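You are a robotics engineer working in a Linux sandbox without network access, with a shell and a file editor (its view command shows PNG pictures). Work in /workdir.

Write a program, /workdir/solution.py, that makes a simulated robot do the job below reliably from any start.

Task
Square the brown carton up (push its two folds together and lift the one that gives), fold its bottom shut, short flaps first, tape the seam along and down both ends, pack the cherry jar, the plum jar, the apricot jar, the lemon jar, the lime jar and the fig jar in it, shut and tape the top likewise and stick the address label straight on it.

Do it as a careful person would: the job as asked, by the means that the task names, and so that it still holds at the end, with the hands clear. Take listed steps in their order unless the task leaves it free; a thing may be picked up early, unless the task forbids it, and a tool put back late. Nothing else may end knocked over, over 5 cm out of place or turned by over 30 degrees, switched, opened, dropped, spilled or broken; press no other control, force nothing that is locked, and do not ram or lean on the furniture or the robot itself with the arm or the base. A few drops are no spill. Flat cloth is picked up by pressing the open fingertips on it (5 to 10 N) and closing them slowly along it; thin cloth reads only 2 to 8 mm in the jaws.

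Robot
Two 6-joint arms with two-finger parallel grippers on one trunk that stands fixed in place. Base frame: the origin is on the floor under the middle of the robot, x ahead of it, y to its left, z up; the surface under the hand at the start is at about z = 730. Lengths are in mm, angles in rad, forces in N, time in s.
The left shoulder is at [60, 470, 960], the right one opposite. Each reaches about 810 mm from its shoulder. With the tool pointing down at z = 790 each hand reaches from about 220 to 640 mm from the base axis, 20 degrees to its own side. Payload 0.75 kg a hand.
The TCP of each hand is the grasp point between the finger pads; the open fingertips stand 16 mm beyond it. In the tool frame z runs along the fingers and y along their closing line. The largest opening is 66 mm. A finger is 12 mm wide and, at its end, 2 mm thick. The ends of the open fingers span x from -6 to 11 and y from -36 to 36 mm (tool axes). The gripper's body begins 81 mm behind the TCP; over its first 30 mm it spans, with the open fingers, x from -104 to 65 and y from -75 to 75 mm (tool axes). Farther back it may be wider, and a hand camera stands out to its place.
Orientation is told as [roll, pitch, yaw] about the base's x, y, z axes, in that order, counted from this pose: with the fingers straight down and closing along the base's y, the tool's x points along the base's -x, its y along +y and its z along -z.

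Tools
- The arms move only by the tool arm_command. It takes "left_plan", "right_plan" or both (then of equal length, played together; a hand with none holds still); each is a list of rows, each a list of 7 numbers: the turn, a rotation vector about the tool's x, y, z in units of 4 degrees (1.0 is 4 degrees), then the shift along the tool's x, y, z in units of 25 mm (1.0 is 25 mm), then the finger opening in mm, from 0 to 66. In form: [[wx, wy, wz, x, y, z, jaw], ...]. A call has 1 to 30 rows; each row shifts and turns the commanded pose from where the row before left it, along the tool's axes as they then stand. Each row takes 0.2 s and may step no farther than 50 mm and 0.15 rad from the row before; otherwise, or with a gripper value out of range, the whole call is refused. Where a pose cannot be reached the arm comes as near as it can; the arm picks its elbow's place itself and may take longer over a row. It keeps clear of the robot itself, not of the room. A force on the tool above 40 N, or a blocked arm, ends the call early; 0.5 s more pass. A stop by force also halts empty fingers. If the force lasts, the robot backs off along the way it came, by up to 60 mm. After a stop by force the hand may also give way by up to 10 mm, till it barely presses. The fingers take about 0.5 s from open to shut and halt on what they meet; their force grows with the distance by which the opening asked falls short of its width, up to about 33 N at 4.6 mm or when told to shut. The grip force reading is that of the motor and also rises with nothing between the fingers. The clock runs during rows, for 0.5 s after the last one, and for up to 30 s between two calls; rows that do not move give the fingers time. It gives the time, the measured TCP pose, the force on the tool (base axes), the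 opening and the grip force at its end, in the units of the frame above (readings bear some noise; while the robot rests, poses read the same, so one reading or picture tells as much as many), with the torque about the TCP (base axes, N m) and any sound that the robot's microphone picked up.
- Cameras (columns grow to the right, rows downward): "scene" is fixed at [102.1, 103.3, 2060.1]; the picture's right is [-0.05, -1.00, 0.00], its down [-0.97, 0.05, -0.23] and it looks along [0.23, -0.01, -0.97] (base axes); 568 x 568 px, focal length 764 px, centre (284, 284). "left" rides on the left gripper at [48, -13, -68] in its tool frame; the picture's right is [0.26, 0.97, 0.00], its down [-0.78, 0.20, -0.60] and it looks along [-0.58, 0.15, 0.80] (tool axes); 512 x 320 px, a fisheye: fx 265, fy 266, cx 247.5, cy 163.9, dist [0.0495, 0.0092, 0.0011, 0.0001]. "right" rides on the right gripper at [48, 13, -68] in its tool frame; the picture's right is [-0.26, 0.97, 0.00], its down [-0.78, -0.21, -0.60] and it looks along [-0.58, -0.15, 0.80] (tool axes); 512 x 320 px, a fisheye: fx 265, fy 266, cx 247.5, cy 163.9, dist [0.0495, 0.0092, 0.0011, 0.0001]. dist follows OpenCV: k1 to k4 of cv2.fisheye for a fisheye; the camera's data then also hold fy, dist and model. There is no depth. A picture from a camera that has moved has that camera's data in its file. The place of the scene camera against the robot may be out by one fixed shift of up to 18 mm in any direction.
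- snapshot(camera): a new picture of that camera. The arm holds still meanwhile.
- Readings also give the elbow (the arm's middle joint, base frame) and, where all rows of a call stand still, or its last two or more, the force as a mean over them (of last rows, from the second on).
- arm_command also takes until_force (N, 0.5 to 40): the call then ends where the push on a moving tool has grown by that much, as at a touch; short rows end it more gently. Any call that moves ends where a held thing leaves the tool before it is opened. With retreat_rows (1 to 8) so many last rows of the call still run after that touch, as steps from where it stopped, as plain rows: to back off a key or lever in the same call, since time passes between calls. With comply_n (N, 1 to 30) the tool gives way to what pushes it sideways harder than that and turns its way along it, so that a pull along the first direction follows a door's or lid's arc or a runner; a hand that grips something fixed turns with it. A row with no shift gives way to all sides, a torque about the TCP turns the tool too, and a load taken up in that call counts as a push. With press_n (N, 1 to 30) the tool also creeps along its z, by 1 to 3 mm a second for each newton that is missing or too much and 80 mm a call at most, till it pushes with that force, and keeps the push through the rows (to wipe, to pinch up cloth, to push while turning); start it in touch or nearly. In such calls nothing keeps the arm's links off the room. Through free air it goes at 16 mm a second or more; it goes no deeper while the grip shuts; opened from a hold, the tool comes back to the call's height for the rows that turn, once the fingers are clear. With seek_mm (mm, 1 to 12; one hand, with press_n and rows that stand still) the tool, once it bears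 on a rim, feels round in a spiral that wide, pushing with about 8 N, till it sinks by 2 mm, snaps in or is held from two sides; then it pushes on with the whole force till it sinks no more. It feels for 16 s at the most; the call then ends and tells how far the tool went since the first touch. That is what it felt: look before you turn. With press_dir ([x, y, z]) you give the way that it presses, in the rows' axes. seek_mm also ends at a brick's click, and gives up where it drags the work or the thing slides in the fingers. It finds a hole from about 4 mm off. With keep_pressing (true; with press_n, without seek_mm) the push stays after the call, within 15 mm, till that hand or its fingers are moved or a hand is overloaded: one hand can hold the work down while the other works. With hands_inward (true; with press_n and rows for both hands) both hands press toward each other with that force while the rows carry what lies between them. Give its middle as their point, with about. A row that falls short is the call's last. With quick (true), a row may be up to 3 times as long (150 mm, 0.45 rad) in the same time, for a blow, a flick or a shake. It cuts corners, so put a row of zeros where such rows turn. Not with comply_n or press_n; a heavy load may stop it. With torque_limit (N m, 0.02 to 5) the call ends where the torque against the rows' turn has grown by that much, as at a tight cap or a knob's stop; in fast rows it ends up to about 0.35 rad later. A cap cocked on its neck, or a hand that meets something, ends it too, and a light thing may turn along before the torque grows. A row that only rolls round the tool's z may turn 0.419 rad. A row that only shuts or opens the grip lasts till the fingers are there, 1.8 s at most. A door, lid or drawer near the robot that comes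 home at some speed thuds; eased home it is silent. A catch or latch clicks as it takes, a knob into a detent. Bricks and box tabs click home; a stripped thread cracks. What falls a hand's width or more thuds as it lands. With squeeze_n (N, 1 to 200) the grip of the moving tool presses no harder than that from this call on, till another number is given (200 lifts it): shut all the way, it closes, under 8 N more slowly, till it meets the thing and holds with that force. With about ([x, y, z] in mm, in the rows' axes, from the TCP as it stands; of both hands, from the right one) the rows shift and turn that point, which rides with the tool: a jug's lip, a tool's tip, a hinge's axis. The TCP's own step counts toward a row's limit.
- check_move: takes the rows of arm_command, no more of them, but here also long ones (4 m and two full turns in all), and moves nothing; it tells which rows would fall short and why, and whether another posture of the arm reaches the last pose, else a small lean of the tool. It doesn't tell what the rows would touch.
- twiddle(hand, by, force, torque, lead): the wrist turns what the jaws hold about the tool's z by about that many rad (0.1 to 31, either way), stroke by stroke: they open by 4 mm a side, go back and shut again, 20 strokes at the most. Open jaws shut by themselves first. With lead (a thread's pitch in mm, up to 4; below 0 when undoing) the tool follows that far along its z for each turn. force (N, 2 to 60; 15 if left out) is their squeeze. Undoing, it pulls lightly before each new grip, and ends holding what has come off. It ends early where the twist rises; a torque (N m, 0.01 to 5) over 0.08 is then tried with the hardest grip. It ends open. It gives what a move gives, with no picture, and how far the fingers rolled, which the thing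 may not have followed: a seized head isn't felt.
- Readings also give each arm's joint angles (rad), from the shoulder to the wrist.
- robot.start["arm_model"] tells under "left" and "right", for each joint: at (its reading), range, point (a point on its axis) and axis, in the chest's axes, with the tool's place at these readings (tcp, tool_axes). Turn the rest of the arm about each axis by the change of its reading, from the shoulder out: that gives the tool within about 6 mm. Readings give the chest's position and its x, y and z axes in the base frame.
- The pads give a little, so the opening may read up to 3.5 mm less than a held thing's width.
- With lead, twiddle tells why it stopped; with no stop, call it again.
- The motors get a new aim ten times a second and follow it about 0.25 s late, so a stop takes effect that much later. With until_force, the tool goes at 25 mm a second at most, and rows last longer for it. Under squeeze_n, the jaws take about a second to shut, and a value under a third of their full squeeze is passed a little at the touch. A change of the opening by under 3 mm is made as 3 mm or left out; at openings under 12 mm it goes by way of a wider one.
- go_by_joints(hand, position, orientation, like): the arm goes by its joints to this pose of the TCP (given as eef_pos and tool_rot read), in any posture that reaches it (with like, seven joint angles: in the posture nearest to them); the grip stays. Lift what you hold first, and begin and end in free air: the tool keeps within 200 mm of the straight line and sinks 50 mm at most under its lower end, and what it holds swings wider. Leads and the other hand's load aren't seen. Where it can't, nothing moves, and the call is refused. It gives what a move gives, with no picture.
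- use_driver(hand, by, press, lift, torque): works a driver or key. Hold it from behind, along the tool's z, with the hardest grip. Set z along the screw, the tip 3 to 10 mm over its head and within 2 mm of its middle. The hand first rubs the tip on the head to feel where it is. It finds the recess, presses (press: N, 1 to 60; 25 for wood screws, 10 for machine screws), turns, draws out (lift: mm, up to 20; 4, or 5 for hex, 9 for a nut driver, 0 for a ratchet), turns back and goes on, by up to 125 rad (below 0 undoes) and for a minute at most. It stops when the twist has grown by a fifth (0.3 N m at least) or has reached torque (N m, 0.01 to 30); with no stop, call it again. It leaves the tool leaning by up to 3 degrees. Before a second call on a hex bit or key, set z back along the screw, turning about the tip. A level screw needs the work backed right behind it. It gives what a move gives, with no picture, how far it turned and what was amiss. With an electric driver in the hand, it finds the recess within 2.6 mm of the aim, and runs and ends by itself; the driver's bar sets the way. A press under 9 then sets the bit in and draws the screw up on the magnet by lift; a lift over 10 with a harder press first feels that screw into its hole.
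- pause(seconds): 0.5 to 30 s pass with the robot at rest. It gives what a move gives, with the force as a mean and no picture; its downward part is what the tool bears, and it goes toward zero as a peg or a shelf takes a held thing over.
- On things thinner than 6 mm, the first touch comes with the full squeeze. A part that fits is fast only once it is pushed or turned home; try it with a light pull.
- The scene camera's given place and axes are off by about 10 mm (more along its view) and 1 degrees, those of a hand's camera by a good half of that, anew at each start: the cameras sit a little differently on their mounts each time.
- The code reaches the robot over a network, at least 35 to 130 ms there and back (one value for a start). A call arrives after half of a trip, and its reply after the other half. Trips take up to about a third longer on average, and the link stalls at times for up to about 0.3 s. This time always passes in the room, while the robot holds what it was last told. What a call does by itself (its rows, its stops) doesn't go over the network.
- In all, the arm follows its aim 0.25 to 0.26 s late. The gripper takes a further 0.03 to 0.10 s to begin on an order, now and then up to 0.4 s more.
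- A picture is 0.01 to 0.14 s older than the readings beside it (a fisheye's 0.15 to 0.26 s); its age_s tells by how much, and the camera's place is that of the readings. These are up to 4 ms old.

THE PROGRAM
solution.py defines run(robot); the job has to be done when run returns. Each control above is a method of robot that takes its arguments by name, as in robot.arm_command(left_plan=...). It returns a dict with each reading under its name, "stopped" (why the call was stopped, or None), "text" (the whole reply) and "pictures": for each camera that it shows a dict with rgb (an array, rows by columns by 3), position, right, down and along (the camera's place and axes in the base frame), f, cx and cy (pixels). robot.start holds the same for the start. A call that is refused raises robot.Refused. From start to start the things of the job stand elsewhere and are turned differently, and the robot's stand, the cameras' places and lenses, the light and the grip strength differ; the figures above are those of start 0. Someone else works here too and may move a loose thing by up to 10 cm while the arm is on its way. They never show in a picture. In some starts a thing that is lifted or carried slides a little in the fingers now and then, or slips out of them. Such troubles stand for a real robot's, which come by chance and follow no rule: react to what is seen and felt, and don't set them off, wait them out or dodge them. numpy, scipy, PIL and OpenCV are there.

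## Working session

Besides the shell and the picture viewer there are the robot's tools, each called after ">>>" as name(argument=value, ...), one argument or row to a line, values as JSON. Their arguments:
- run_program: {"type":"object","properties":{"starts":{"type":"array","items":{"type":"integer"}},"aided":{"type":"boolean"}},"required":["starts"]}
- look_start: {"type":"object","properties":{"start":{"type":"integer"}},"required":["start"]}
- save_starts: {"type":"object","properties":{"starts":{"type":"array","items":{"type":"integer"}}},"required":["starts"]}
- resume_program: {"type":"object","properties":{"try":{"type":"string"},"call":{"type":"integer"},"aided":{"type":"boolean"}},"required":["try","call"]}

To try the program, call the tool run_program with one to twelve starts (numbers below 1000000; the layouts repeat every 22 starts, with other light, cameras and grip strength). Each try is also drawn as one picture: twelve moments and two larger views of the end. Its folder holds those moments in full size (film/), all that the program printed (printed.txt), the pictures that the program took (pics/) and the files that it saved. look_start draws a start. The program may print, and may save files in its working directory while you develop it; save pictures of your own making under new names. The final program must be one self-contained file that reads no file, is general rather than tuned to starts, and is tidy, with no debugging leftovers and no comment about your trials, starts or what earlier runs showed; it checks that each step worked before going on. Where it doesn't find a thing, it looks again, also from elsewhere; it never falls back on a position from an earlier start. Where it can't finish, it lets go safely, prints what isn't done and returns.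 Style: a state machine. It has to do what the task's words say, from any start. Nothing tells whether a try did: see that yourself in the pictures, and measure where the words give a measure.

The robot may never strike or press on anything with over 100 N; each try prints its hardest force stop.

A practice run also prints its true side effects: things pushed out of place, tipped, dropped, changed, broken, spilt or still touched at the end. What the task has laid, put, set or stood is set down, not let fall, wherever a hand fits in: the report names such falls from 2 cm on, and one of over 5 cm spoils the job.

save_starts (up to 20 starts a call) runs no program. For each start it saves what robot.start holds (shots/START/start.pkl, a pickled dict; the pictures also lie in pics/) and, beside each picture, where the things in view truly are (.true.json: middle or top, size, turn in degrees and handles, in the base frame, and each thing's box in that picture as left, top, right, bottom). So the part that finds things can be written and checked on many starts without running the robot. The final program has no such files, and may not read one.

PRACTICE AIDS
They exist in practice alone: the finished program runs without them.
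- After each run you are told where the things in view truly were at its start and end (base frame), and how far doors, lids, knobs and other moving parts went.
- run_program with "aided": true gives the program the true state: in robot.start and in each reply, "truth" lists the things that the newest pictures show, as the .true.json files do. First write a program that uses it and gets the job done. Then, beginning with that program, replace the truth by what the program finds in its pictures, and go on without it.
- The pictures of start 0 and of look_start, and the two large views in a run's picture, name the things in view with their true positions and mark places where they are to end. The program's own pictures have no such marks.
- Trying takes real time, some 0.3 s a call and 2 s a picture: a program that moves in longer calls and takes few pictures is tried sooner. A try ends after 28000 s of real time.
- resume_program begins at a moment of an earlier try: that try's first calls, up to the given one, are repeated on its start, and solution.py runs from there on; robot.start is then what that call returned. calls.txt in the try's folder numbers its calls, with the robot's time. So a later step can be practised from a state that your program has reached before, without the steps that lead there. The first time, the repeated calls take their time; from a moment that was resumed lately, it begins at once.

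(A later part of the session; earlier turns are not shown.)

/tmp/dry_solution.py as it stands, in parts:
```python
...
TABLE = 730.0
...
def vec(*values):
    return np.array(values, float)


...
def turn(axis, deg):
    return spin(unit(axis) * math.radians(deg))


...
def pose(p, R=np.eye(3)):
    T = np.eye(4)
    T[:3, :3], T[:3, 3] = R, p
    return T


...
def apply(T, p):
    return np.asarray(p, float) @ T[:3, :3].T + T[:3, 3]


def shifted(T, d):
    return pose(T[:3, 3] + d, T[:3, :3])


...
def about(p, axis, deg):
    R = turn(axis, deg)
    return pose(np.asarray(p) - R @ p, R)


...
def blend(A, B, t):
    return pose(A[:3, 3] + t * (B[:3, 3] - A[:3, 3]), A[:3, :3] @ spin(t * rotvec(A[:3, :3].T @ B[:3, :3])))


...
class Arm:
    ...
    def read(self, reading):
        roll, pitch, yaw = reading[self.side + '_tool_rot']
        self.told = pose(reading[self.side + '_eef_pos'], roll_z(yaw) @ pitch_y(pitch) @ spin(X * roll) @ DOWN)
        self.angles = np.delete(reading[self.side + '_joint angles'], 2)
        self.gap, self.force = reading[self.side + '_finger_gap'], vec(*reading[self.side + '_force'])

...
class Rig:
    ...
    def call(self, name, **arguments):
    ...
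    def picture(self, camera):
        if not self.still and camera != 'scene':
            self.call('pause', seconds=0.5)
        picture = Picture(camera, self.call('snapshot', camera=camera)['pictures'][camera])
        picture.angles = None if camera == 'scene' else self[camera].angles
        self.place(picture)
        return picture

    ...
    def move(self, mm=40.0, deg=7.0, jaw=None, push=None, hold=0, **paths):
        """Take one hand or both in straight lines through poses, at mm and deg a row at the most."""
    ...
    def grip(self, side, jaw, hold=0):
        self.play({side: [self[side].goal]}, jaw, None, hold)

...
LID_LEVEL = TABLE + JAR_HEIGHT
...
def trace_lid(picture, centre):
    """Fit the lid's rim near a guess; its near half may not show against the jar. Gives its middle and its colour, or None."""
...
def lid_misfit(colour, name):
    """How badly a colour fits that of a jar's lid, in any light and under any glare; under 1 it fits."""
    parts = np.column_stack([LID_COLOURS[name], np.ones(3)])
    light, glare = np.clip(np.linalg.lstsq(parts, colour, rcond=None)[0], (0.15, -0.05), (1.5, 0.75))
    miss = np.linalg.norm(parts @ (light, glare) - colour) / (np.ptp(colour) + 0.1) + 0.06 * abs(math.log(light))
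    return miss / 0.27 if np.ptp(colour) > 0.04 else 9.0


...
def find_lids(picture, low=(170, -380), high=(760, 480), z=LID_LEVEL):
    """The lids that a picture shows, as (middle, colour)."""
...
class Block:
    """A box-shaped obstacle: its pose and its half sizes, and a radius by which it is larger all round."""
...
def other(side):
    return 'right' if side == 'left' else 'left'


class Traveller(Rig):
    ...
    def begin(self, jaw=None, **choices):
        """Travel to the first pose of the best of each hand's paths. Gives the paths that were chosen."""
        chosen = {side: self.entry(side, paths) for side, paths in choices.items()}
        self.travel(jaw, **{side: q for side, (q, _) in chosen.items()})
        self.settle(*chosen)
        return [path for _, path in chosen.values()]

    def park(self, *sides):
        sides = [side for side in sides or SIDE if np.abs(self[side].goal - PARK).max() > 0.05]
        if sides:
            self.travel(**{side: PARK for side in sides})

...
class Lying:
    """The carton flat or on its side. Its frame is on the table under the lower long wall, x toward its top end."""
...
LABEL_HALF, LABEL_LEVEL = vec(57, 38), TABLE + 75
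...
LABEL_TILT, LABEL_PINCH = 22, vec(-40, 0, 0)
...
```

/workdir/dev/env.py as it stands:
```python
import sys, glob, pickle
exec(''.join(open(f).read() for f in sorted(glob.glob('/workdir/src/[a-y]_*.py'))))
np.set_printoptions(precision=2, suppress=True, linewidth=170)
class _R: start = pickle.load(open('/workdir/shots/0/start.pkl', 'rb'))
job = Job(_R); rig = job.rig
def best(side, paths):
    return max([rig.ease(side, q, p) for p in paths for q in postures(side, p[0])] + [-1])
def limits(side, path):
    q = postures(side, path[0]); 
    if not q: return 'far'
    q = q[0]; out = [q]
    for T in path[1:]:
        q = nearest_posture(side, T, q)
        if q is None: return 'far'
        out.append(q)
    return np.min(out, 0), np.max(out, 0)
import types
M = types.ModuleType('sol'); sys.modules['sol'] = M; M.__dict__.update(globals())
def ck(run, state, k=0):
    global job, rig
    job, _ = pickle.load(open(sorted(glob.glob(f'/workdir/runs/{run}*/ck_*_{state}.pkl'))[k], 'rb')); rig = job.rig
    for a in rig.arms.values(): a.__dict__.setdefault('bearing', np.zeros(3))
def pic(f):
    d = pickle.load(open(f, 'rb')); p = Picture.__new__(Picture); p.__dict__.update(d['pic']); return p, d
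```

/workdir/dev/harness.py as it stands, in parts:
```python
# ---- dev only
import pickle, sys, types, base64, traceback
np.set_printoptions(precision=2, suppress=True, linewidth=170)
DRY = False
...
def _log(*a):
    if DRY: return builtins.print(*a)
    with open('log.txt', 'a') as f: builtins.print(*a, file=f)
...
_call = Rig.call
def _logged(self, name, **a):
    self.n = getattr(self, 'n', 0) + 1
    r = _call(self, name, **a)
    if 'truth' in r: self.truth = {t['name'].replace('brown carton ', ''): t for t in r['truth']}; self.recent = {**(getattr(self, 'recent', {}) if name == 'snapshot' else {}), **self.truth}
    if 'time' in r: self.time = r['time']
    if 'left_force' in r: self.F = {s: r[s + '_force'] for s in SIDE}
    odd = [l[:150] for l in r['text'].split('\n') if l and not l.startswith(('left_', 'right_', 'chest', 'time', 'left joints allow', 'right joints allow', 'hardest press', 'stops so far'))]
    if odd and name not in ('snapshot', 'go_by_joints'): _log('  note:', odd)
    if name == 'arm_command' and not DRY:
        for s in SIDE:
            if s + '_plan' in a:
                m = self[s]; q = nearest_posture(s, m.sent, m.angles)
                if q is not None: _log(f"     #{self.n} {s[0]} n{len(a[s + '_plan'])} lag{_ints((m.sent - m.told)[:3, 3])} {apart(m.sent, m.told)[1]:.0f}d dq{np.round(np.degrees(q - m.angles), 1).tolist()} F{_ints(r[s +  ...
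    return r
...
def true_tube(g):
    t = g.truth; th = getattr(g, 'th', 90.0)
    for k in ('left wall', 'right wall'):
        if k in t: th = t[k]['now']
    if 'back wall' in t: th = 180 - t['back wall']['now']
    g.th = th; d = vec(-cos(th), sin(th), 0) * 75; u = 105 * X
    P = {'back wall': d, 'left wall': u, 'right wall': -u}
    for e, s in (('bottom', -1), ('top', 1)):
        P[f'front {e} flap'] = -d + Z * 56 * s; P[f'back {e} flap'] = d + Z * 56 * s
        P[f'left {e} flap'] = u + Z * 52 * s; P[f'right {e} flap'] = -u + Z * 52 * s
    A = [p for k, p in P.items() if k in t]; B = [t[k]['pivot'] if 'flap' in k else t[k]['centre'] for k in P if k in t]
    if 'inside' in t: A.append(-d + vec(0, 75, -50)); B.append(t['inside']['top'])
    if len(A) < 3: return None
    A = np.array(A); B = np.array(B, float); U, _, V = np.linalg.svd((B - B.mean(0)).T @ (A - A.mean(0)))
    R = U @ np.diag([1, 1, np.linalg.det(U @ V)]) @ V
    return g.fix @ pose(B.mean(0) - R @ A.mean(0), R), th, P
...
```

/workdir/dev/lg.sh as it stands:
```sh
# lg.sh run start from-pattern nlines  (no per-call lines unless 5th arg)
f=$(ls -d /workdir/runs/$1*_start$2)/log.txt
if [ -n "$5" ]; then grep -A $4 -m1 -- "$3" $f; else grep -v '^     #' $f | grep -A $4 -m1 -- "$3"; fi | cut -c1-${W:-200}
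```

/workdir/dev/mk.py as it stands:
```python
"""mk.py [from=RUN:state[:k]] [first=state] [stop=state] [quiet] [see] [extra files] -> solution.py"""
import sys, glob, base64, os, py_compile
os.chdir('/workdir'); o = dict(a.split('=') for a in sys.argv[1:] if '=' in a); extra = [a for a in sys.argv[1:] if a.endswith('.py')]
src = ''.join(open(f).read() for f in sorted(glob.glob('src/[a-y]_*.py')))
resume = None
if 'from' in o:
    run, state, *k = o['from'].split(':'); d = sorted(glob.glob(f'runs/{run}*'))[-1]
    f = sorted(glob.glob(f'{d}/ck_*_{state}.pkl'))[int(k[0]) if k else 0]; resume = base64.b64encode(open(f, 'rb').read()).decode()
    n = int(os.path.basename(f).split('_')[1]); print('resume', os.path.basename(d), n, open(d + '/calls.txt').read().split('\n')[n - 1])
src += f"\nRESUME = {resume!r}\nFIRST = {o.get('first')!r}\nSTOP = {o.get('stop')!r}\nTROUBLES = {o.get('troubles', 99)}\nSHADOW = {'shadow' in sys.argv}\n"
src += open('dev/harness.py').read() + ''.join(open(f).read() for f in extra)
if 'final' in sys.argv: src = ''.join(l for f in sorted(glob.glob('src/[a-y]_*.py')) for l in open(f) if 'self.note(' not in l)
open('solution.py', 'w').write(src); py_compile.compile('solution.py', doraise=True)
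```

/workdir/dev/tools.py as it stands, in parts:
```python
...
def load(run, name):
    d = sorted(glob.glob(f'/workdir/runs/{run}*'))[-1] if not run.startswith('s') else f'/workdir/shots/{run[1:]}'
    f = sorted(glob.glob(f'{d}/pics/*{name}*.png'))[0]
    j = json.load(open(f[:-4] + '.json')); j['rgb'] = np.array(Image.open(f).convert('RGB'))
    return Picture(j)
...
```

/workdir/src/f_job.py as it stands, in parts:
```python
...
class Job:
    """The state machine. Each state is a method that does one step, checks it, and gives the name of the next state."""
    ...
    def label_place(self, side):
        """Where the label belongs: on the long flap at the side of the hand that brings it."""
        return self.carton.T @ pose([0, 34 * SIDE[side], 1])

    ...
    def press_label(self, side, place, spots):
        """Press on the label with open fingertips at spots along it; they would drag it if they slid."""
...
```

View /workdir/v/a.png

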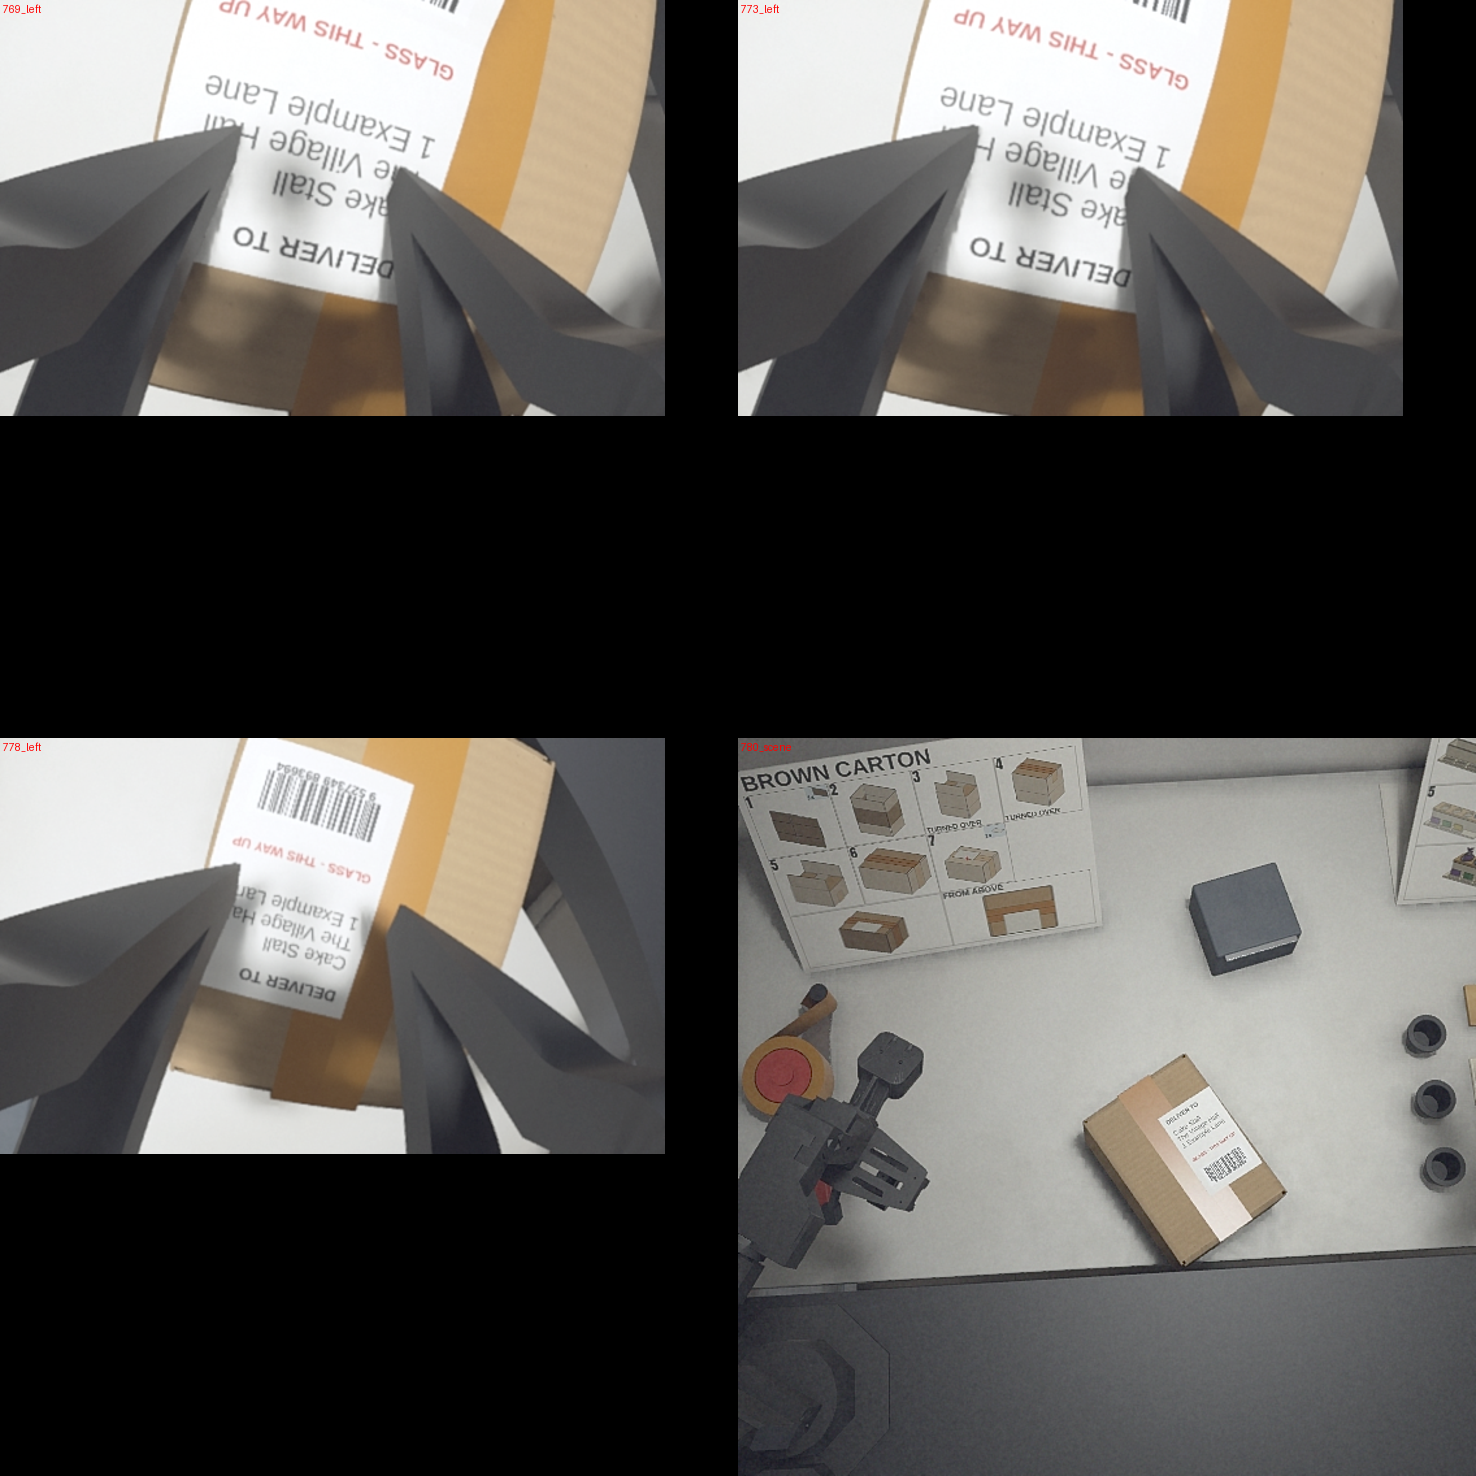

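```bash
cd /workdir; cp -r src /tmp/src_bak2; python3 - <<'E'
s=open('dev/harness.py').read()
s=s.replace("""    r = _call(self, name, **a)
    if 'truth' in r""","""    w0 = _time.time(); t0 = getattr(self, 'time', 0); r = _call(self, name, **a); self.wall = _time.time() - w0
    if not DRY and name != 'snapshot' and self.wall > 6 + 6 * (r.get('time', t0) - t0):
        _log(f"  SLOW #{self.n} {self.wall:.0f} s for {r.get('time', t0) - t0:.1f}"); self.slow = getattr(self, 'slow', 0) + self.wall
        if self.slow > SLOW: raise _Stop
    if 'truth' in r""")
s=s.replace("import pickle, sys, types, base64, traceback","import pickle, sys, types, base64, traceback, time as _time\nSLOW = 200")
s=s.replace("""    t = g.truth; th = getattr(g, 'th', 90.0)""","""    t = g.truth; th = getattr(g, 'th', 90.0 if getattr(g, 'expected', 'S')[0] != 'Lying' else g.expected[1][3])""")
open('dev/harness.py','w').write(s)
E
cat > dev/l1.py <<'E'

def _lp(self, side): return pose(self.carton.middle[:3, 3] * (1, 1, 0) + (TABLE + 8) * Z + (10, -60, 0), turn(Z, 36))
Job.label_place = _lp
Lying.parts = [Block(pose([0, 0, 0]), [1, 1, 1])]
def _lay_path(place, hold):
    arc = [about(LABEL_HALF[0] * X, Y, a) @ about(LABEL_PINCH, Y, -a) @ hold for a in (50, 40, 30, 24)]
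    return [place @ T for T in (*arc, shifted(arc[-1], vec(-45, 0, 10)))]
lay_path = _lay_path
Job.square = lambda self: 'fetch_label'
def _lay(self):
    rig, (side, hold) = self.rig, self.label_hand
    variant = int(abs(rig.robot.start['left_eef_pos'][0])) % 2
    _log('variant', variant)
    def tell(tag):
        rig.call('pause', seconds=0.5); w = rig.wall; rig.picture('scene'); _log(tag, f'wall {w:.1f}', rig.truth.get('address label'))
    place = self.label_place(side)
    rig.park(other(side))
    path, = rig.begin(**{side: [lay_path(place, hold)]})
    tell('above')
    rig.move(**{side: path[1:-1]}, mm=8, hold=1)
    tell('laid')
    if variant: self.press_label(other(side), place, (48, 35)); tell('pressed')
    rig.grip(side, 14, hold=1); tell('opened')
    for t in (0.3, 0.6, 1): rig.move(**{side: blend(path[-2], path[-1], t)}, mm=8); tell('out')
    rig.move(**{side: shifted(path[-1], 60 * Z)}, mm=20); tell('up')
    rig.park(side); tell('parked')
    for spots in ((48,), (28, 8), (-12, -32), (-50,)): self.press_label(other(side), place, spots); tell(str(spots))
    rig.picture(other(side))
    return 'done'
Job.lay_label = _lay
E
python3 dev/mk.py troubles=0 dev/l1.py; python3 - <<'E'
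import pickle
for s in range(22): print(s, int(abs(pickle.load(open(f'/workdir/shots/{s}/start.pkl','rb'))['left_eef_pos'][0]))%2, end='; ')
E
```

```text
0 1; 1 0; 2 1; 3 1; 4 0; 5 1; 6 0; 7 1; 8 1; 9 1; 10 0; 11 0; 12 0; 13 0; 14 0; 15 1; 16 1; 17 0; 18 0; 19 1; 20 0; 21 0; 
```

>>> run_program(
  starts=[0,17,3,4],
  aided=true,
)

```text
start 0: the program ran to its end; ended at 231 s after 182 calls; force stops 0; side effects: none; picture: runs/097_start0/film.png
truly, at the start (base frame, mm): cherry jar middle [352.0, -91.0, 753.0], turned 42.0 degrees; brown carton inside top [357.0, 255.0, 808.0], turned -90.0 degrees; plum jar middle [296.0, -181.0, 753.0], turned 144.0 degrees; apricot jar middle [512.0, -121.0, 753.0], turned -179.0 degrees; lemon jar middle [577.0, 97.0, 753.0], turned -28.0 degrees; lime jar middle [504.0, -38.0, 753.0], turned -81.0 degrees; fig jar middle [438.0, -191.0, 753.0], turned 176.0 degrees; address label middle [624.0, -114.0, 805.0], turned -76.0 degrees; brown carton back wall middle [406.0, 105.0, 741.0], turned to 178.0 degrees (shut 90.0, open 0.0); brown carton back bottom flap middle [312.0, 105.0, 741.0], turned to 0.0 degrees (shut 90.0, open 0.0); brown carton right wall middle [406.0, 75.0, 734.0], turned to 2.0 degrees (shut 90.0, open 0.0); brown carton right bottom flap middle [316.0, 75.0, 734.0], turned to -0.0 degrees (shut 90.0, open 0.0); brown carton back top flap middle [500.0, 105.0, 741.0], turned to 0.0 degrees (shut 90.0, open 0.0); brown carton left wall middle [407.0, 285.0, 738.0], turned to 2.0 degrees (shut 90.0, open 0.0); brown carton front bottom flap middle [313.0, 255.0, 732.0], turned to 0.0 degrees (shut 90.0, open 0.0); brown carton left bottom flap middle [317.0, 285.0, 738.0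], turned to 0.0 degrees (shut 90.0, open 0.0)
truly, at the end (base frame, mm): cherry jar middle [368.0, -205.0, 753.0], turned 42.0 degrees; brown carton inside top [360.0, 223.0, 808.0], turned -104.0 degrees; plum jar middle [296.0, -181.0, 753.0], turned 144.0 degrees; apricot jar middle [512.0, -121.0, 753.0], turned -179.0 degrees; lemon jar middle [577.0, 97.0, 753.0], turned -28.0 degrees; lime jar middle [540.0, -193.0, 753.0], turned -106.0 degrees; fig jar middle [438.0, -191.0, 753.0], turned 176.0 degrees; address label middle [398.0, 73.0, 743.0], turned -58.0 degrees; brown carton back wall middle [372.0, 66.0, 741.0], turned to 178.0 degrees (shut 90.0, open 0.0); brown carton right wall middle [365.0, 36.0, 734.0], turned to 2.0 degrees (shut 90.0, open 0.0); brown carton back bottom flap middle [281.0, 88.0, 741.0], turned to 0.0 degrees (shut 90.0, open 0.0); brown carton right bottom flap middle [278.0, 58.0, 734.0], turned to 0.0 degrees (shut 90.0, open 0.0); brown carton back top flap middle [463.0, 43.0, 741.0], turned to 0.0 degrees (shut 90.0, open 0.0); brown carton front bottom flap middle [317.0, 234.0, 732.0], turned to 0.1 degrees (shut 90.0, open 0.0); brown carton front top flap middle [499.0, 189.0, 732.0], turned to 0.1 degrees (shut 90.0, open 0.0); brown carton left wall middle [415.0, 241.0, 738.0], turned to 2.0 degrees (shut 90.0, open 0.0)
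truly, parts that move: brown carton back wall turns from 90 (shut) to 0 (open) degrees: 178 at the start, 178 to 178 on the way, 178 at the end; brown carton back bottom flap turns from 90 (shut) to 0 (open) degrees: 0 at the start, 0 to 0 on the way, 0 at the end; brown carton right wall turns from 90 (shut) to 0 (open) degrees: 2 at the start, 2 to 2 on the way, 2 at the end; brown carton right bottom flap turns from 90 (shut) to 0 (open) degrees: -0 at the start, -0 to -0 on the way, 0 at the end; brown carton back top flap turns from 90 (shut) to 0 (open) degrees: 0 at the start, 0 to 0 on the way, 0 at the end; brown carton left wall turns from 90 (shut) to 0 (open) degrees: 2 at the start, 2 to 2 on the way, 2 at the end; brown carton front bottom flap turns from 90 (shut) to 0 (open) degrees: 0 at the start, 0 to 0.1 on the way, 0.1 at the end; brown carton left bottom flap turns from 90 (shut) to 0 (open) degrees: 0 at the start, 0 to 0 on the way, 0 at the end
The carton is packed, taped and labelled.

start 17: the program ran to its end; ended at 217 s after 174 calls; force stops 0; side effects: pc label is still touched; picture: runs/097_start17/film.png
truly, at the start (base frame, mm): cherry jar middle [418.0, -88.0, 753.0], turned 130.0 degrees; brown carton inside top [340.0, 272.0, 808.0], turned -110.0 degrees; plum jar middle [543.0, -253.0, 753.0], turned 118.0 degrees; apricot jar middle [280.0, -159.0, 753.0], turned -110.0 degrees; lemon jar middle [325.0, -53.0, 753.0], turned 105.0 degrees; lime jar middle [574.0, 104.0, 753.0], turned 24.0 degrees; fig jar middle [414.0, -245.0, 753.0], turned -93.0 degrees; address label middle [571.0, -32.0, 805.0], turned -90.0 degrees; brown carton back wall middle [335.0, 114.0, 741.0], turned to 178.0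 degrees (shut 90.0, open 0.0); brown carton back top flap middle [424.0, 82.0, 741.0], turned to 0.0 degrees (shut 90.0, open 0.0); brown carton right wall middle [325.0, 85.0, 734.0], turned to 2.0 degrees (shut 90.0, open 0.0); brown carton right top flap middle [410.0, 55.0, 734.0], turned to -0.0 degrees (shut 90.0, open 0.0); brown carton front top flap middle [475.0, 223.0, 732.0], turned to 0.0 degrees (shut 90.0, open 0.0); brown carton left wall middle [397.0, 283.0, 738.0], turned to 2.0 degrees (shut 90.0, open 0.0); brown carton back bottom flap middle [247.0, 146.0, 741.0], turned to 0.0 degrees (shut 90.0, open 0.0); brown carton left top flap middle [481.0, 252.0, 738.0], turned to 0.0 degrees (shut 90.0, open 0.0)
truly, at the end (base frame, mm): cherry jar middle [488.0, -108.0, 753.0], turned 130.0 degrees; brown carton inside top [358.0, 228.0, 808.0], turned -103.0 degrees; plum jar middle [543.0, -253.0, 753.0], turned 118.0 degrees; apricot jar middle [280.0, -159.0, 753.0], turned -110.0 degrees; lemon jar middle [383.0, -182.0, 753.0], turned 90.0 degrees; lime jar middle [574.0, 104.0, 753.0], turned 24.0 degrees; fig jar middle [414.0, -245.0, 753.0], turned -93.0 degrees; address label middle [292.0, -335.0, 1024.0], turned 17.0 degrees; brown carton back wall middle [371.0, 70.0, 741.0], turned to 178.0 degrees (shut 90.0, open 0.0); brown carton right wall middle [364.0, 41.0, 734.0], turned to 2.0 degrees (shut 90.0, open 0.0); brown carton back bottom flap middle [280.0, 92.0, 741.0], turned to 0.0 degrees (shut 90.0, open 0.0); brown carton right bottom flap middle [277.0, 62.0, 734.0], turned to 0.0 degrees (shut 90.0, open 0.0); brown carton back top flap middle [463.0, 49.0, 741.0], turned to 0.4 degrees (shut 90.0, open 0.0); brown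 carton right top flap middle [452.0, 20.0, 734.0], turned to 0.0 degrees (shut 90.0, open 0.0); brown carton front bottom flap middle [314.0, 238.0, 732.0], turned to 0.1 degrees (shut 90.0, open 0.0); brown carton front top flap middle [497.0, 195.0, 732.0], turned to 0.1 degrees (shut 90.0, open 0.0)
truly, parts that move: brown carton back wall turns from 90 (shut) to 0 (open) degrees: 178 at the start, 178 to 178 on the way, 178 at the end; brown carton back top flap turns from 90 (shut) to 0 (open) degrees: 0 at the start, 0 to 0.4 on the way, 0.4 at the end; brown carton right wall turns from 90 (shut) to 0 (open) degrees: 2 at the start, 2 to 2 on the way, 2 at the end; brown carton right top flap turns from 90 (shut) to 0 (open) degrees: -0 at the start, -0 to -0 on the way, 0 at the end; brown carton front top flap turns from 90 (shut) to 0 (open) degrees: 0 at the start, 0 to 0.1 on the way, 0.1 at the end; brown carton left wall turns from 90 (shut) to 0 (open) degrees: 2 at the start, 2 to 2 on the way, 2 at the end; brown carton back bottom flap turns from 90 (shut) to 0 (open) degrees: 0 at the start, 0 to 0 on the way, 0 at the end; brown carton left top flap turns from 90 (shut) to 0 (open) degrees: 0 at the start, 0 to 0 on the way, 0 at the end
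The carton is packed, taped and labelled.

start 3: the program ran to its end; ended at 271 s after 217 calls; force stops 0; side effects: pc label is still touched; picture: runs/097_start3/film.png
truly, at the start (base frame, mm): cherry jar middle [279.0, 0.0, 753.0], turned -156.0 degrees; brown carton inside top [398.0, 341.0, 808.0], turned -103.0 degrees; plum jar middle [320.0, -181.0, 753.0], turned 152.0 degrees; apricot jar middle [592.0, 182.0, 753.0], turned 25.0 degrees; lemon jar middle [371.0, -8.0, 753.0], turned 23.0 degrees; lime jar middle [478.0, 18.0, 753.0], turned -12.0 degrees; fig jar middle [509.0, -189.0, 753.0], turned 67.0 degrees; address label middle [626.0, -113.0, 805.0], turned -71.0 degrees; brown carton back bottom flap middle [322.0, 205.0, 741.0], turned to 0.0 degrees (shut 90.0, open 0.0); brown carton left bottom flap middle [365.0, 379.0, 738.0], turned to 0.0 degrees (shut 90.0, open 0.0); brown carton front bottom flap middle [355.0, 351.0, 732.0], turned to 0.0 degrees (shut 90.0, open 0.0); brown carton back wall middle [413.0, 184.0, 741.0], turned to 178.0 degrees (shut 90.0, open 0.0); brown carton left wall middle [453.0, 359.0, 738.0], turned to 2.0 degrees (shut 90.0, open 0.0); brown carton right bottom flap middle [319.0, 174.0, 734.0], turned to -0.0 degrees (shut 90.0, open 0.0); brown carton right wall middle [406.0, 154.0, 734.0], turned to 2.0 degrees (shut 90.0, open 0.0); brown carton left top flap middle [541.0, 339.0, 738.0], turned to 0.0 degrees (shut 90.0, open 0.0)
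truly, at the end (base frame, mm): cherry jar middle [252.0, -184.0, 753.0], turned -81.0 degrees; brown carton inside top [357.0, 223.0, 808.0], turned -103.0 degrees; plum jar middle [320.0, -181.0, 753.0], turned 152.0 degrees; apricot jar middle [592.0, 182.0, 753.0], turned 25.0 degrees; lemon jar middle [473.0, -104.0, 753.0], turned 9.0 degrees; lime jar middle [431.0, -166.0, 753.0], turned 3.0 degrees; fig jar middle [523.0, -173.0, 753.0], turned 62.0 degrees; address label middle [286.0, -337.0, 1019.0], turned 18.0 degrees; brown carton back wall middle [372.0, 66.0, 741.0], turned to 178.0 degrees (shut 90.0, open 0.0); brown carton right wall middle [365.0, 36.0, 734.0], turned to 2.0 degrees (shut 90.0, open 0.0); brown carton back top flap middle [463.0, 45.0, 741.0], turned to 0.4 degrees (shut 90.0, open 0.0); brown carton back bottom flap middle [281.0, 87.0, 741.0], turned to 0.0 degrees (shut 90.0, open 0.0); brown carton right bottom flap middle [278.0, 57.0, 734.0], turned to 0.0 degrees (shut 90.0, open 0.0); brown carton front top flap middle [497.0, 191.0, 732.0], turned to 0.1 degrees (shut 90.0, open 0.0); brown carton front bottom flap middle [314.0, 233.0, 732.0], turned to 0.1 degrees (shut 90.0, open 0.0); brown carton left wall middle [412.0, 242.0, 738.0], turned to 2.0 degrees (shut 90.0, open 0.0)
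truly, parts that move: brown carton back bottom flap turns from 90 (shut) to 0 (open) degrees: 0 at the start, 0 to 0 on the way, 0 at the end; brown carton left bottom flap turns from 90 (shut) to 0 (open) degrees: 0 at the start, 0 to 0 on the way, 0 at the end; brown carton front bottom flap turns from 90 (shut) to 0 (open) degrees: 0 at the start, 0 to 0.1 on the way, 0.1 at the end; brown carton back wall turns from 90 (shut) to 0 (open) degrees: 178 at the start, 178 to 178 on the way, 178 at the end; brown carton left wall turns from 90 (shut) to 0 (open) degrees: 2 at the start, 2 to 2 on the way, 2 at the end; brown carton right bottom flap turns from 90 (shut) to 0 (open) degrees: -0 at the start, -0 to -0 on the way, 0 at the end; brown carton right wall turns from 90 (shut) to 0 (open) degrees: 2 at the start, 2 to 2 on the way, 2 at the end; brown carton left top flap turns from 90 (shut) to 0 (open) degrees: 0 at the start, 0 to 0 on the way, 0 at the end
The carton is packed, taped and labelled.

start 4: the program ran to its end; ended at 60 s after 42 calls; force stops 0; side effects: apricot jar was let fall 3 cm into its place; picture: runs/097_start4/film.png
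truly, at the start (base frame, mm): cherry jar middle [581.0, 57.0, 753.0], turned 38.0 degrees; brown carton inside top [388.0, 233.0, 808.0], turned -102.0 degrees; plum jar middle [317.0, -96.0, 753.0], turned 159.0 degrees; apricot jar middle [421.0, -97.0, 753.0], turned -144.0 degrees; lemon jar middle [261.0, -246.0, 753.0], turned -76.0 degrees; lime jar middle [342.0, -216.0, 753.0], turned -108.0 degrees; fig jar middle [519.0, -154.0, 753.0], turned 15.0 degrees; address label middle [647.0, -99.0, 805.0], turned -96.0 degrees; growing cup middle [385.0, -335.0, 752.0], turned -90.0 degrees; brown carton back bottom flap middle [313.0, 95.0, 741.0], turned to 0.0 degrees (shut 90.0, open 0.0); growing cup middle [295.0, -335.0, 752.0], turned -90.0 degrees; brown carton right bottom flap middle [311.0, 65.0, 734.0], turned to -0.0 degrees (shut 90.0, open 0.0); growing cup middle [475.0, -335.0, 752.0], turned -90.0 degrees; brown carton back wall middle [405.0, 76.0, 741.0], turned to 178.0 degrees (shut 90.0, open 0.0); brown carton right wall middle [399.0, 46.0, 734.0], turned to 2.0 degrees (shut 90.0, open 0.0); brown carton front bottom flap middle [344.0, 242.0, 732.0], turned to 0.0 degrees (shut 90.0, open 0.0)
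truly, at the end (base frame, mm): cherry jar middle [581.0, 57.0, 753.0], turned 38.0 degrees; brown carton inside top [388.0, 233.0, 808.0], turned -102.0 degrees; plum jar middle [317.0, -96.0, 753.0], turned 159.0 degrees; apricot jar middle [427.0, -107.0, 753.0], turned -149.0 degrees; lemon jar middle [261.0, -246.0, 753.0], turned -76.0 degrees; lime jar middle [342.0, -216.0, 753.0], turned -108.0 degrees; fig jar middle [519.0, -154.0, 753.0], turned 15.0 degrees; address label middle [647.0, -99.0, 805.0], turned -96.0 degrees; brown carton right top flap middle [487.0, 27.0, 734.0], turned to -0.0 degrees (shut 90.0, open 0.0); brown carton right wall middle [399.0, 46.0, 734.0], turned to 2.0 degrees (shut 90.0, open 0.0); brown carton back top flap middle [497.0, 56.0, 741.0], turned to 0.0 degrees (shut 90.0, open 0.0); brown carton back wall middle [405.0, 76.0, 741.0], turned to 178.0 degrees (shut 90.0, open 0.0); brown carton right bottom flap middle [311.0, 65.0, 734.0], turned to -0.0 degrees (shut 90.0, open 0.0); brown carton back bottom flap middle [313.0, 95.0, 741.0], turned to 0.0 degrees (shut 90.0, open 0.0); growing cup middle [385.0, -335.0, 752.0], turned -90.0 degrees; growing cup middle [475.0, -335.0, 752.0], turned -90.0 degrees
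truly, parts that move: brown carton back bottom flap turns from 90 (shut) to 0 (open) degrees: 0 at the start, 0 to 0 on the way, 0 at the end; brown carton right bottom flap turns from 90 (shut) to 0 (open) degrees: -0 at the start, -0 to -0 on the way, -0 at the end; brown carton back wall turns from 90 (shut) to 0 (open) degrees: 178 at the start, 178 to 178 on the way, 178 at the end; brown carton right wall turns from 90 (shut) to 0 (open) degrees: 2 at the start, 2 to 2 on the way, 2 at the end; brown carton front bottom flap turns from 90 (shut) to 0 (open) degrees: 0 at the start, 0 to 0 on the way, 0 at the end; brown carton left bottom flap turns from 90 (shut) to 0 (open) degrees: 0 at the start, 0 to 0 on the way, 0 at the end; brown carton right top flap turns from 90 (shut) to 0 (open) degrees: -0 at the start, -0 to -0 on the way, -0 at the end; brown carton left wall turns from 90 (shut) to 0 (open) degrees: 2 at the start, 2 to 2 on the way, 2 at the end
make_room: a move was cut short: stopped in row 6 (right hand): the held thing left the tool; the commanded pose is now the measured one
stopped make_room
```

```bash
cd /workdir; for s in 0 17 3; do echo == $s; sh dev/lg.sh 097 $s '^lay_label' 60 | sed "s/'name': 'address label', //; s/'size': \[76.0, 114.0, 0.0\], //; s/ L\[.*//" | cut -c1-150; done
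```

```text
== 0
lay_label @100
variant 1
above wall 1.2 {'centre': [425.0, 83.0, 787.0], 'yaw': -56.0, 'tilt': 36, 'foot_top_z': [756.0, 818.0]}
laid wall 1.3 {'centre': [408.0, 74.0, 764.0], 'yaw': -56.0, 'tilt': 22, 'foot_top_z': [743.0, 785.0]}
  [163] pressed L e[3,1,7] 1d F[-5,4,20] g41 R e[2,1,-1] 0d F[1,2,2] g0
  [166] pressed L e[0,-1,6] 0d F[-6,6,20] g41 R e[1,1,-2] 0d F[1,0,3] g0
pressed wall 1.4 {'centre': [406.0, 72.0, 762.0], 'yaw': -56.0, 'tilt': 39, 'foot_top_z': [742.0, 781.0]}
opened wall 1.3 {'centre': [405.0, 72.0, 759.0], 'yaw': -56.0, 'tilt': 26, 'foot_top_z': [742.0, 775.0]}
out wall 1.3 {'centre': [405.0, 72.0, 759.0], 'yaw': -56.0, 'tilt': 19, 'foot_top_z': [743.0, 776.0]}
out wall 0.7 {'centre': [403.0, 70.0, 743.0], 'yaw': -56.0, 'tilt': 0, 'foot_top_z': [743.0, 743.0]}
out wall 0.7 {'centre': [403.0, 70.0, 743.0], 'yaw': -56.0, 'tilt': 0, 'foot_top_z': [743.0, 743.0]}
up wall 0.7 {'centre': [403.0, 70.0, 743.0], 'yaw': -56.0, 'tilt': 0, 'foot_top_z': [743.0, 743.0]}
parked wall 0.7 {'centre': [403.0, 70.0, 743.0], 'yaw': -56.0, 'tilt': 0, 'foot_top_z': [743.0, 743.0]}
  [195] pressed L e[3,1,6] 1d F[0,1,18] g41
(48,) wall 1.1 {'centre': [403.0, 70.0, 743.0], 'yaw': -56.0, 'tilt': 0, 'foot_top_z': [743.0, 743.0]}
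  [202] pressed L e[1,0,6] 0d F[-8,8,20] g41
  [206] pressed L e[1,0,6] 0d F[-7,8,19] g41
(28, 8) wall 1.1 {'centre': [402.0, 70.0, 743.0], 'yaw': -56.0, 'tilt': 0, 'foot_top_z': [743.0, 743.0]}
  [214] pressed L e[0,-1,5] 0d F[-7,8,17] g41
  [218] pressed L e[1,0,5] 0d F[0,2,16] g40
(-12, -32) wall 1.0 {'centre': [399.0, 72.0, 743.0], 'yaw': -57.0, 'tilt': 0, 'foot_top_z': [743.0, 743.0]}
  [228] pressed L e[-2,-2,4] 0d F[-4,7,21] g41
(-50,) wall 0.9 {'centre': [398.0, 73.0, 743.0], 'yaw': -58.0, 'tilt': 0, 'foot_top_z': [743.0, 743.0]}
== 17
lay_label @103
variant 0
above wall 1.0 {'centre': [423.0, 96.0, 787.0], 'yaw': -55.0, 'tilt': 37, 'foot_top_z': [756.0, 818.0]}
laid wall 1.8 {'centre': [406.0, 84.0, 763.0], 'yaw': -55.0, 'tilt': 22, 'foot_top_z': [743.0, 784.0]}
opened wall 1.4 {'centre': [405.0, 83.0, 760.0], 'yaw': -55.0, 'tilt': 18, 'foot_top_z': [742.0, 778.0]}
out wall 1.2 {'centre': [394.0, 74.0, 761.0], 'yaw': -55.0, 'tilt': 19, 'foot_top_z': [743.0, 779.0]}
out wall 1.2 {'centre': [382.0, 65.0, 762.0], 'yaw': -55.0, 'tilt': 21, 'foot_top_z': [743.0, 782.0]}
out wall 1.2 {'centre': [367.0, 56.0, 765.0], 'yaw': -55.0, 'tilt': 25, 'foot_top_z': [743.0, 788.0]}
up wall 1.0 {'centre': [357.0, 55.0, 814.0], 'yaw': -60.0, 'tilt': 43, 'foot_top_z': [772.0, 856.0]}
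parked wall 1.0 {'centre': [300.0, -332.0, 1022.0], 'yaw': 19.0, 'tilt': 90, 'foot_top_z': [954.0, 1091.0]}
  [181] pressed L e[-2,1,5] 1d F[-9,8,22] g40
(48,) wall 0.9 {'centre': [298.0, -333.0, 1023.0], 'yaw': 17.0, 'tilt': 90, 'foot_top_z': [956.0, 1091.0]}
  [190] pressed L e[1,1,5] 0d F[-10,8,20] g40
  [194] pressed L e[0,-1,5] 0d F[-7,8,20] g41
(28, 8) wall 1.4 {'centre': [295.0, -334.0, 1024.0], 'yaw': 17.0, 'tilt': 90, 'foot_top_z': [957.0, 1091.0]}
  [201] pressed L e[-1,-1,5] 0d F[-7,7,17] g41
  [204] pressed L e[0,0,4] 0d F[-4,7,17] g41
(-12, -32) wall 1.3 {'centre': [293.0, -335.0, 1024.0], 'yaw': 17.0, 'tilt': 90, 'foot_top_z': [958.0, 1091.0]}
  [214] pressed L e[2,1,4] 1d F[-9,10,22] g41
(-50,) wall 1.2 {'centre': [292.0, -335.0, 1024.0], 'yaw': 17.0, 'tilt': 90, 'foot_top_z': [958.0, 1090.0]}
== 3
lay_label @133
variant 1
above wall 0.9 {'centre': [423.0, 90.0, 784.0], 'yaw': -54.0, 'tilt': 37, 'foot_top_z': [753.0, 816.0]}
laid wall 1.1 {'centre': [408.0, 76.0, 763.0], 'yaw': -54.0, 'tilt': 21, 'foot_top_z': [743.0, 783.0]}
  [205] pressed L e[0,-3,8] 1d F[-7,6,21] g41 R e[0,-4,-3] 0d F[3,3,2] g0
  [208] pressed L e[1,-2,8] 0d F[-2,4,20] g41 R e[0,-4,-3] 0d F[2,1,3] g0
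pressed wall 1.9 {'centre': [407.0, 75.0, 761.0], 'yaw': -54.0, 'tilt': 20, 'foot_top_z': [743.0, 780.0]}
opened wall 1.9 {'centre': [405.0, 74.0, 758.0], 'yaw': -54.0, 'tilt': 16, 'foot_top_z': [743.0, 774.0]}
out wall 1.9 {'centre': [394.0, 68.0, 760.0], 'yaw': -54.0, 'tilt': 19, 'foot_top_z': [743.0, 778.0]}
out wall 1.4 {'centre': [382.0, 58.0, 762.0], 'yaw': -54.0, 'tilt': 21, 'foot_top_z': [743.0, 782.0]}
out wall 1.7 {'centre': [367.0, 46.0, 765.0], 'yaw': -54.0, 'tilt': 24, 'foot_top_z': [743.0, 787.0]}
up wall 1.9 {'centre': [360.0, 44.0, 814.0], 'yaw': -59.0, 'tilt': 43, 'foot_top_z': [772.0, 856.0]}
parked wall 1.3 {'centre': [294.0, -334.0, 1016.0], 'yaw': 18.0, 'tilt': 90, 'foot_top_z': [948.0, 1085.0]}
  [235] pressed L e[-2,-3,7] 0d F[-12,10,20] g41
(48,) wall 1.2 {'centre': [292.0, -335.0, 1018.0], 'yaw': 18.0, 'tilt': 90, 'foot_top_z': [950.0, 1086.0]}
  [243] pressed L e[1,0,7] 1d F[-10,9,19] g41
  [246] pressed L e[-2,-1,6] 0d F[-9,10,19] g41
(28, 8) wall 1.2 {'centre': [290.0, -336.0, 1018.0], 'yaw': 18.0, 'tilt': 90, 'foot_top_z': [952.0, 1085.0]}
  [255] pressed L e[3,2,6] 1d F[-8,8,18] g41
  [258] pressed L e[2,2,6] 1d F[-3,4,16] g40
(-12, -32) wall 1.2 {'centre': [288.0, -337.0, 1019.0], 'yaw': 18.0, 'tilt': 90, 'foot_top_z': [953.0, 1085.0]}
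  [268] pressed L e[0,-1,4] 0d F[-9,12,20] g41
(-50,) wall 1.2 {'centre': [286.0, -337.0, 1019.0], 'yaw': 18.0, 'tilt': 90, 'foot_top_z': [954.0, 1084.0]}
```

```bash
cd /workdir; sh dev/lg.sh 097 4 '^make_room' 30 all; echo; sh dev/lg.sh 096 14 '^make_room' 60 | cut -c1-170
```

```text
make_room @31
     #32 r n9 lag[6,7,-3] 1d dq[-0.0,1.3,-1.8,0.3,-0.2,-0.2] F[-4,-5,0] g65.9
     #33 r n1 lag[7,4,-2] 1d dq[-0.5,1.1,-1.6,0.9,-0.1,-0.5] F[-5,-5,0] g65.9
     #34 r n1 lag[4,1,13] 1d dq[-0.5,-1.3,-0.4,0.8,0.4,-0.4] F[6,5,0] g65.9
     #35 r n1 lag[5,3,14] 2d dq[-0.2,-1.3,-0.6,0.2,-0.1,0.1] F[5,5,-1] g65.9
     #36 r n2 lag[2,0,-7] 0d dq[-0.2,1.0,-0.3,0.2,-0.3,0.1] F[1,2,3] g65.9
     #39 r n6 lag[4,6,-2] 1d dq[-0.0,1.1,-1.7,0.5,0.1,0.0] F[-2,-4,2] g65.9
  [56] at jar R e[3,-2,1] 0d F[-2,-4,2] g66 L[442,223,-12,2] t[0.0,1.0,0.0]
     #40 r n3 lag[4,5,-2] 1d dq[-0.2,0.9,-1.6,0.7,0.4,-0.8] F[-6,-6,2] g46.4
  note: ['stopped in row 6 (right hand): the held thing left the tool; the commanded pose is now the measured one']
     #41 r n6 lag[7,7,24] 2d dq[-0.1,-1.4,-2.3,0.5,1.6,-0.2] F[0,0,1] g0.0
TROUBLE make_room a move was cut short: stopped in row 6 (right hand): the held thing left the tool; the commanded pose is now the measured one [1596, 1589, 1575, 1539, 384, 408]
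  [60] at R e[0,0,1] 0d F[0,0,1] g0 L[442,223,-12,2] t[0.0,1.0,0.0]

make_room @60
  [97] at jar R e[1,0,-2] 0d F[-3,-4,2] g66 L[472,325,-36,2]
  [100] lifted R e[0,0,-4] 1d F[1,0,-6] g47 L[468,335,-34,2] t[0.01,0.99,-0.15]
  [111] jar down R e[3,-2,4] 1d F[-8,-4,0] g47 L[468,335,-34,2] t[0.01,0.99,-0.15]
make_room @81
  [127] at jar R e[3,0,2] 0d F[-5,-4,3] g66 L[476,325,-38,2] t[0.01,1.0,0.02]
  [130] lifted R e[2,-2,-5] 1d F[0,0,-4] g47 L[476,325,-38,2] t[0.01,1.0,0.02]
  [138] jar down R e[0,3,2] 1d F[-6,-4,3] g47 L[475,326,-38,2] t[-0.01,1.0,-0.01]
make_room @102
make_room @111
make_room @120
make_room @129
make_room @138
  [201] at jar R e[1,2,0] 1d F[-3,-5,2] g66 L[475,326,-38,2] t[-0.0,1.0,-0.01]
  [205] lifted R e[-1,1,-3] 1d F[-1,0,-4] g0 L[475,326,-38,2] t[-0.0,1.0,-0.01]
TROUBLE make_room the cherry jar is not in the hand [1596, 1589, 1575, 1542]
  [205] at R e[-1,1,-3] 1d F[-1,0,-4] g0 L[475,326,-38,2] t[-0.0,1.0,-0.01]
recover @151
  [217] look 155-161 [0.88] L[475,329,-37,2] err[-0.7,3.4,0.5,-0.2]
make_room @161
make_room @170
  [247] at jar R e[3,-1,4] 1d F[-5,-5,3] g66 L[475,326,-38,2] t[-0.01,1.0,-0.02]
  [251] lifted R e[1,0,1] 1d F[0,1,-5] g0 L[475,326,-38,2] t[-0.01,1.0,-0.02]
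TROUBLE make_room the cherry jar is not in the hand [1596, 1589, 1575, 1542]
  [251] at R e[1,0,1] 1d F[0,1,-5] g0 L[475,326,-38,2] t[-0.01,1.0,-0.02]
```

```bash
cd /workdir; ls runs/096_start14/p_1[0-4]*; cat > /tmp/t1.py <<'E'
exec(open('/workdir/dev/env.py').read())
import glob
for f in sorted(glob.glob('/workdir/runs/096_start14/p_1[0-8]*')):
    p,d=pic(f); t=d['truth'].get('cherry jar'); 
    if t is None: print(f[-18:], 'not in truth'); continue
    c=apply(d['fix'],vec(*t['centre'][:2],LID_LEVEL))
    l=trace_lid(p,c)
    print(f[-18:], c[:2], None if l is None else (l[0][:2]-c[:2], round(lid_misfit(l[1],'cherry'),2)), [ (np.round(m[:2]).tolist(), round(lid_misfit(col,'cherry'),2)) for m,col in find_lids(p) if lid_misfit(col,'cherry')<1])
E
python3 /tmp/t1.py; python3 - <<'E'
exec(open('/workdir/dev/env.py').read())
for k in range(9):
    try: ck('096_start14','make_room',k); print(k, job.jars['cherry'])
    except Exception as e: print(e)
E
```

```text
runs/096_start14/p_102_scene.pkl
runs/096_start14/p_109_right.pkl
runs/096_start14/p_111_scene.pkl
runs/096_start14/p_118_right.pkl
runs/096_start14/p_120_scene.pkl
runs/096_start14/p_127_right.pkl
runs/096_start14/p_129_scene.pkl
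runs/096_start14/p_136_right.pkl
runs/096_start14/p_138_scene.pkl
runs/096_start14/p_143_right.pkl
runs/096_start14/p_145_scene.pkl
14/p_102_scene.pkl [363.87   4.07] None [([537.0, -48.0], np.float64(0.89)), ([340.0, -47.0], np.float64(0.17)), ([418.0, -185.0], np.float64(0.96))]
14/p_109_right.pkl [363.87   4.07] (array([-0.09, -0.22]), np.float64(0.48)) [([364.0, 4.0], np.float64(0.48))]
14/p_111_scene.pkl [363.87   4.07] None [([537.0, -49.0], np.float64(0.89)), ([340.0, -47.0], np.float64(0.18)), ([418.0, -185.0], np.float64(0.98))]
14/p_118_right.pkl [363.87   4.07] (array([-0.3 , -0.92]), np.float64(0.48)) [([364.0, 3.0], np.float64(0.48))]
14/p_120_scene.pkl [363.87   4.07] None [([537.0, -48.0], np.float64(0.86)), ([340.0, -47.0], np.float64(0.18)), ([418.0, -185.0], np.float64(0.96))]
14/p_127_right.pkl [363.87   4.07] (array([-0.06, -1.25]), np.float64(0.49)) [([364.0, 3.0], np.float64(0.49))]
14/p_129_scene.pkl [363.87   4.07] None [([537.0, -48.0], np.float64(0.88)), ([340.0, -47.0], np.float64(0.15)), ([418.0, -185.0], np.float64(0.94))]
14/p_136_right.pkl [363.87   4.07] (array([-0.58, -1.4 ]), np.float64(0.49)) [([363.0, 3.0], np.float64(0.49))]
14/p_138_scene.pkl [363.87   4.07] None [([537.0, -48.0], np.float64(0.88)), ([340.0, -47.0], np.float64(0.18)), ([418.0, -185.0], np.float64(0.96))]
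14/p_143_right.pkl [363.87   4.07] None []
14/p_145_scene.pkl [363.87   4.07] None [([340.0, -47.0], np.float64(0.19)), ([418.0, -185.0], np.float64(0.96))]
14/p_151_scene.pkl [363.87   4.07] None [([537.0, -48.0], np.float64(0.9)), ([418.0, -185.0], np.float64(0.94))]
t14/p_158_left.pkl [363.87   4.07] None []
14/p_159_right.pkl [363.87   4.07] None [([538.0, -47.0], np.float64(0.86))]
14/p_161_scene.pkl [363.87   4.07] None [([340.0, -47.0], np.float64(0.16)), ([418.0, -185.0], np.float64(0.98))]
14/p_168_right.pkl [363.87   4.07] (array([-1.76, -2.92]), np.float64(0.48)) [([362.0, 1.0], np.float64(0.48))]
14/p_170_scene.pkl [363.87   4.07] None [([537.0, -48.0], np.float64(0.88)), ([340.0, -47.0], np.float64(0.16)), ([418.0, -185.0], np.float64(0.92))]
14/p_177_right.pkl [363.87   4.07] (array([-0.5 , -1.94]), np.float64(0.49)) []
14/p_179_scene.pkl [363.87   4.07] None [([537.0, -48.0], np.float64(0.87)), ([340.0, -47.0], np.float64(0.17)), ([418.0, -185.0], np.float64(0.96))]
14/p_188_scene.pkl [363.87   4.07] None [([537.0, -48.0], np.float64(0.88))]
0 [363.6    2.89 776.  ]
1 [363.6    2.89 776.  ]
2 [363.6    2.89 776.  ]
3 [363.77   3.86 776.  ]
4 [363.58   3.19 776.  ]
5 [363.8    2.82 776.  ]
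6 [363.29   2.67 776.  ]
7 [339.87 -47.24 776.  ]
8 [362.1    1.15 776.  ]
```

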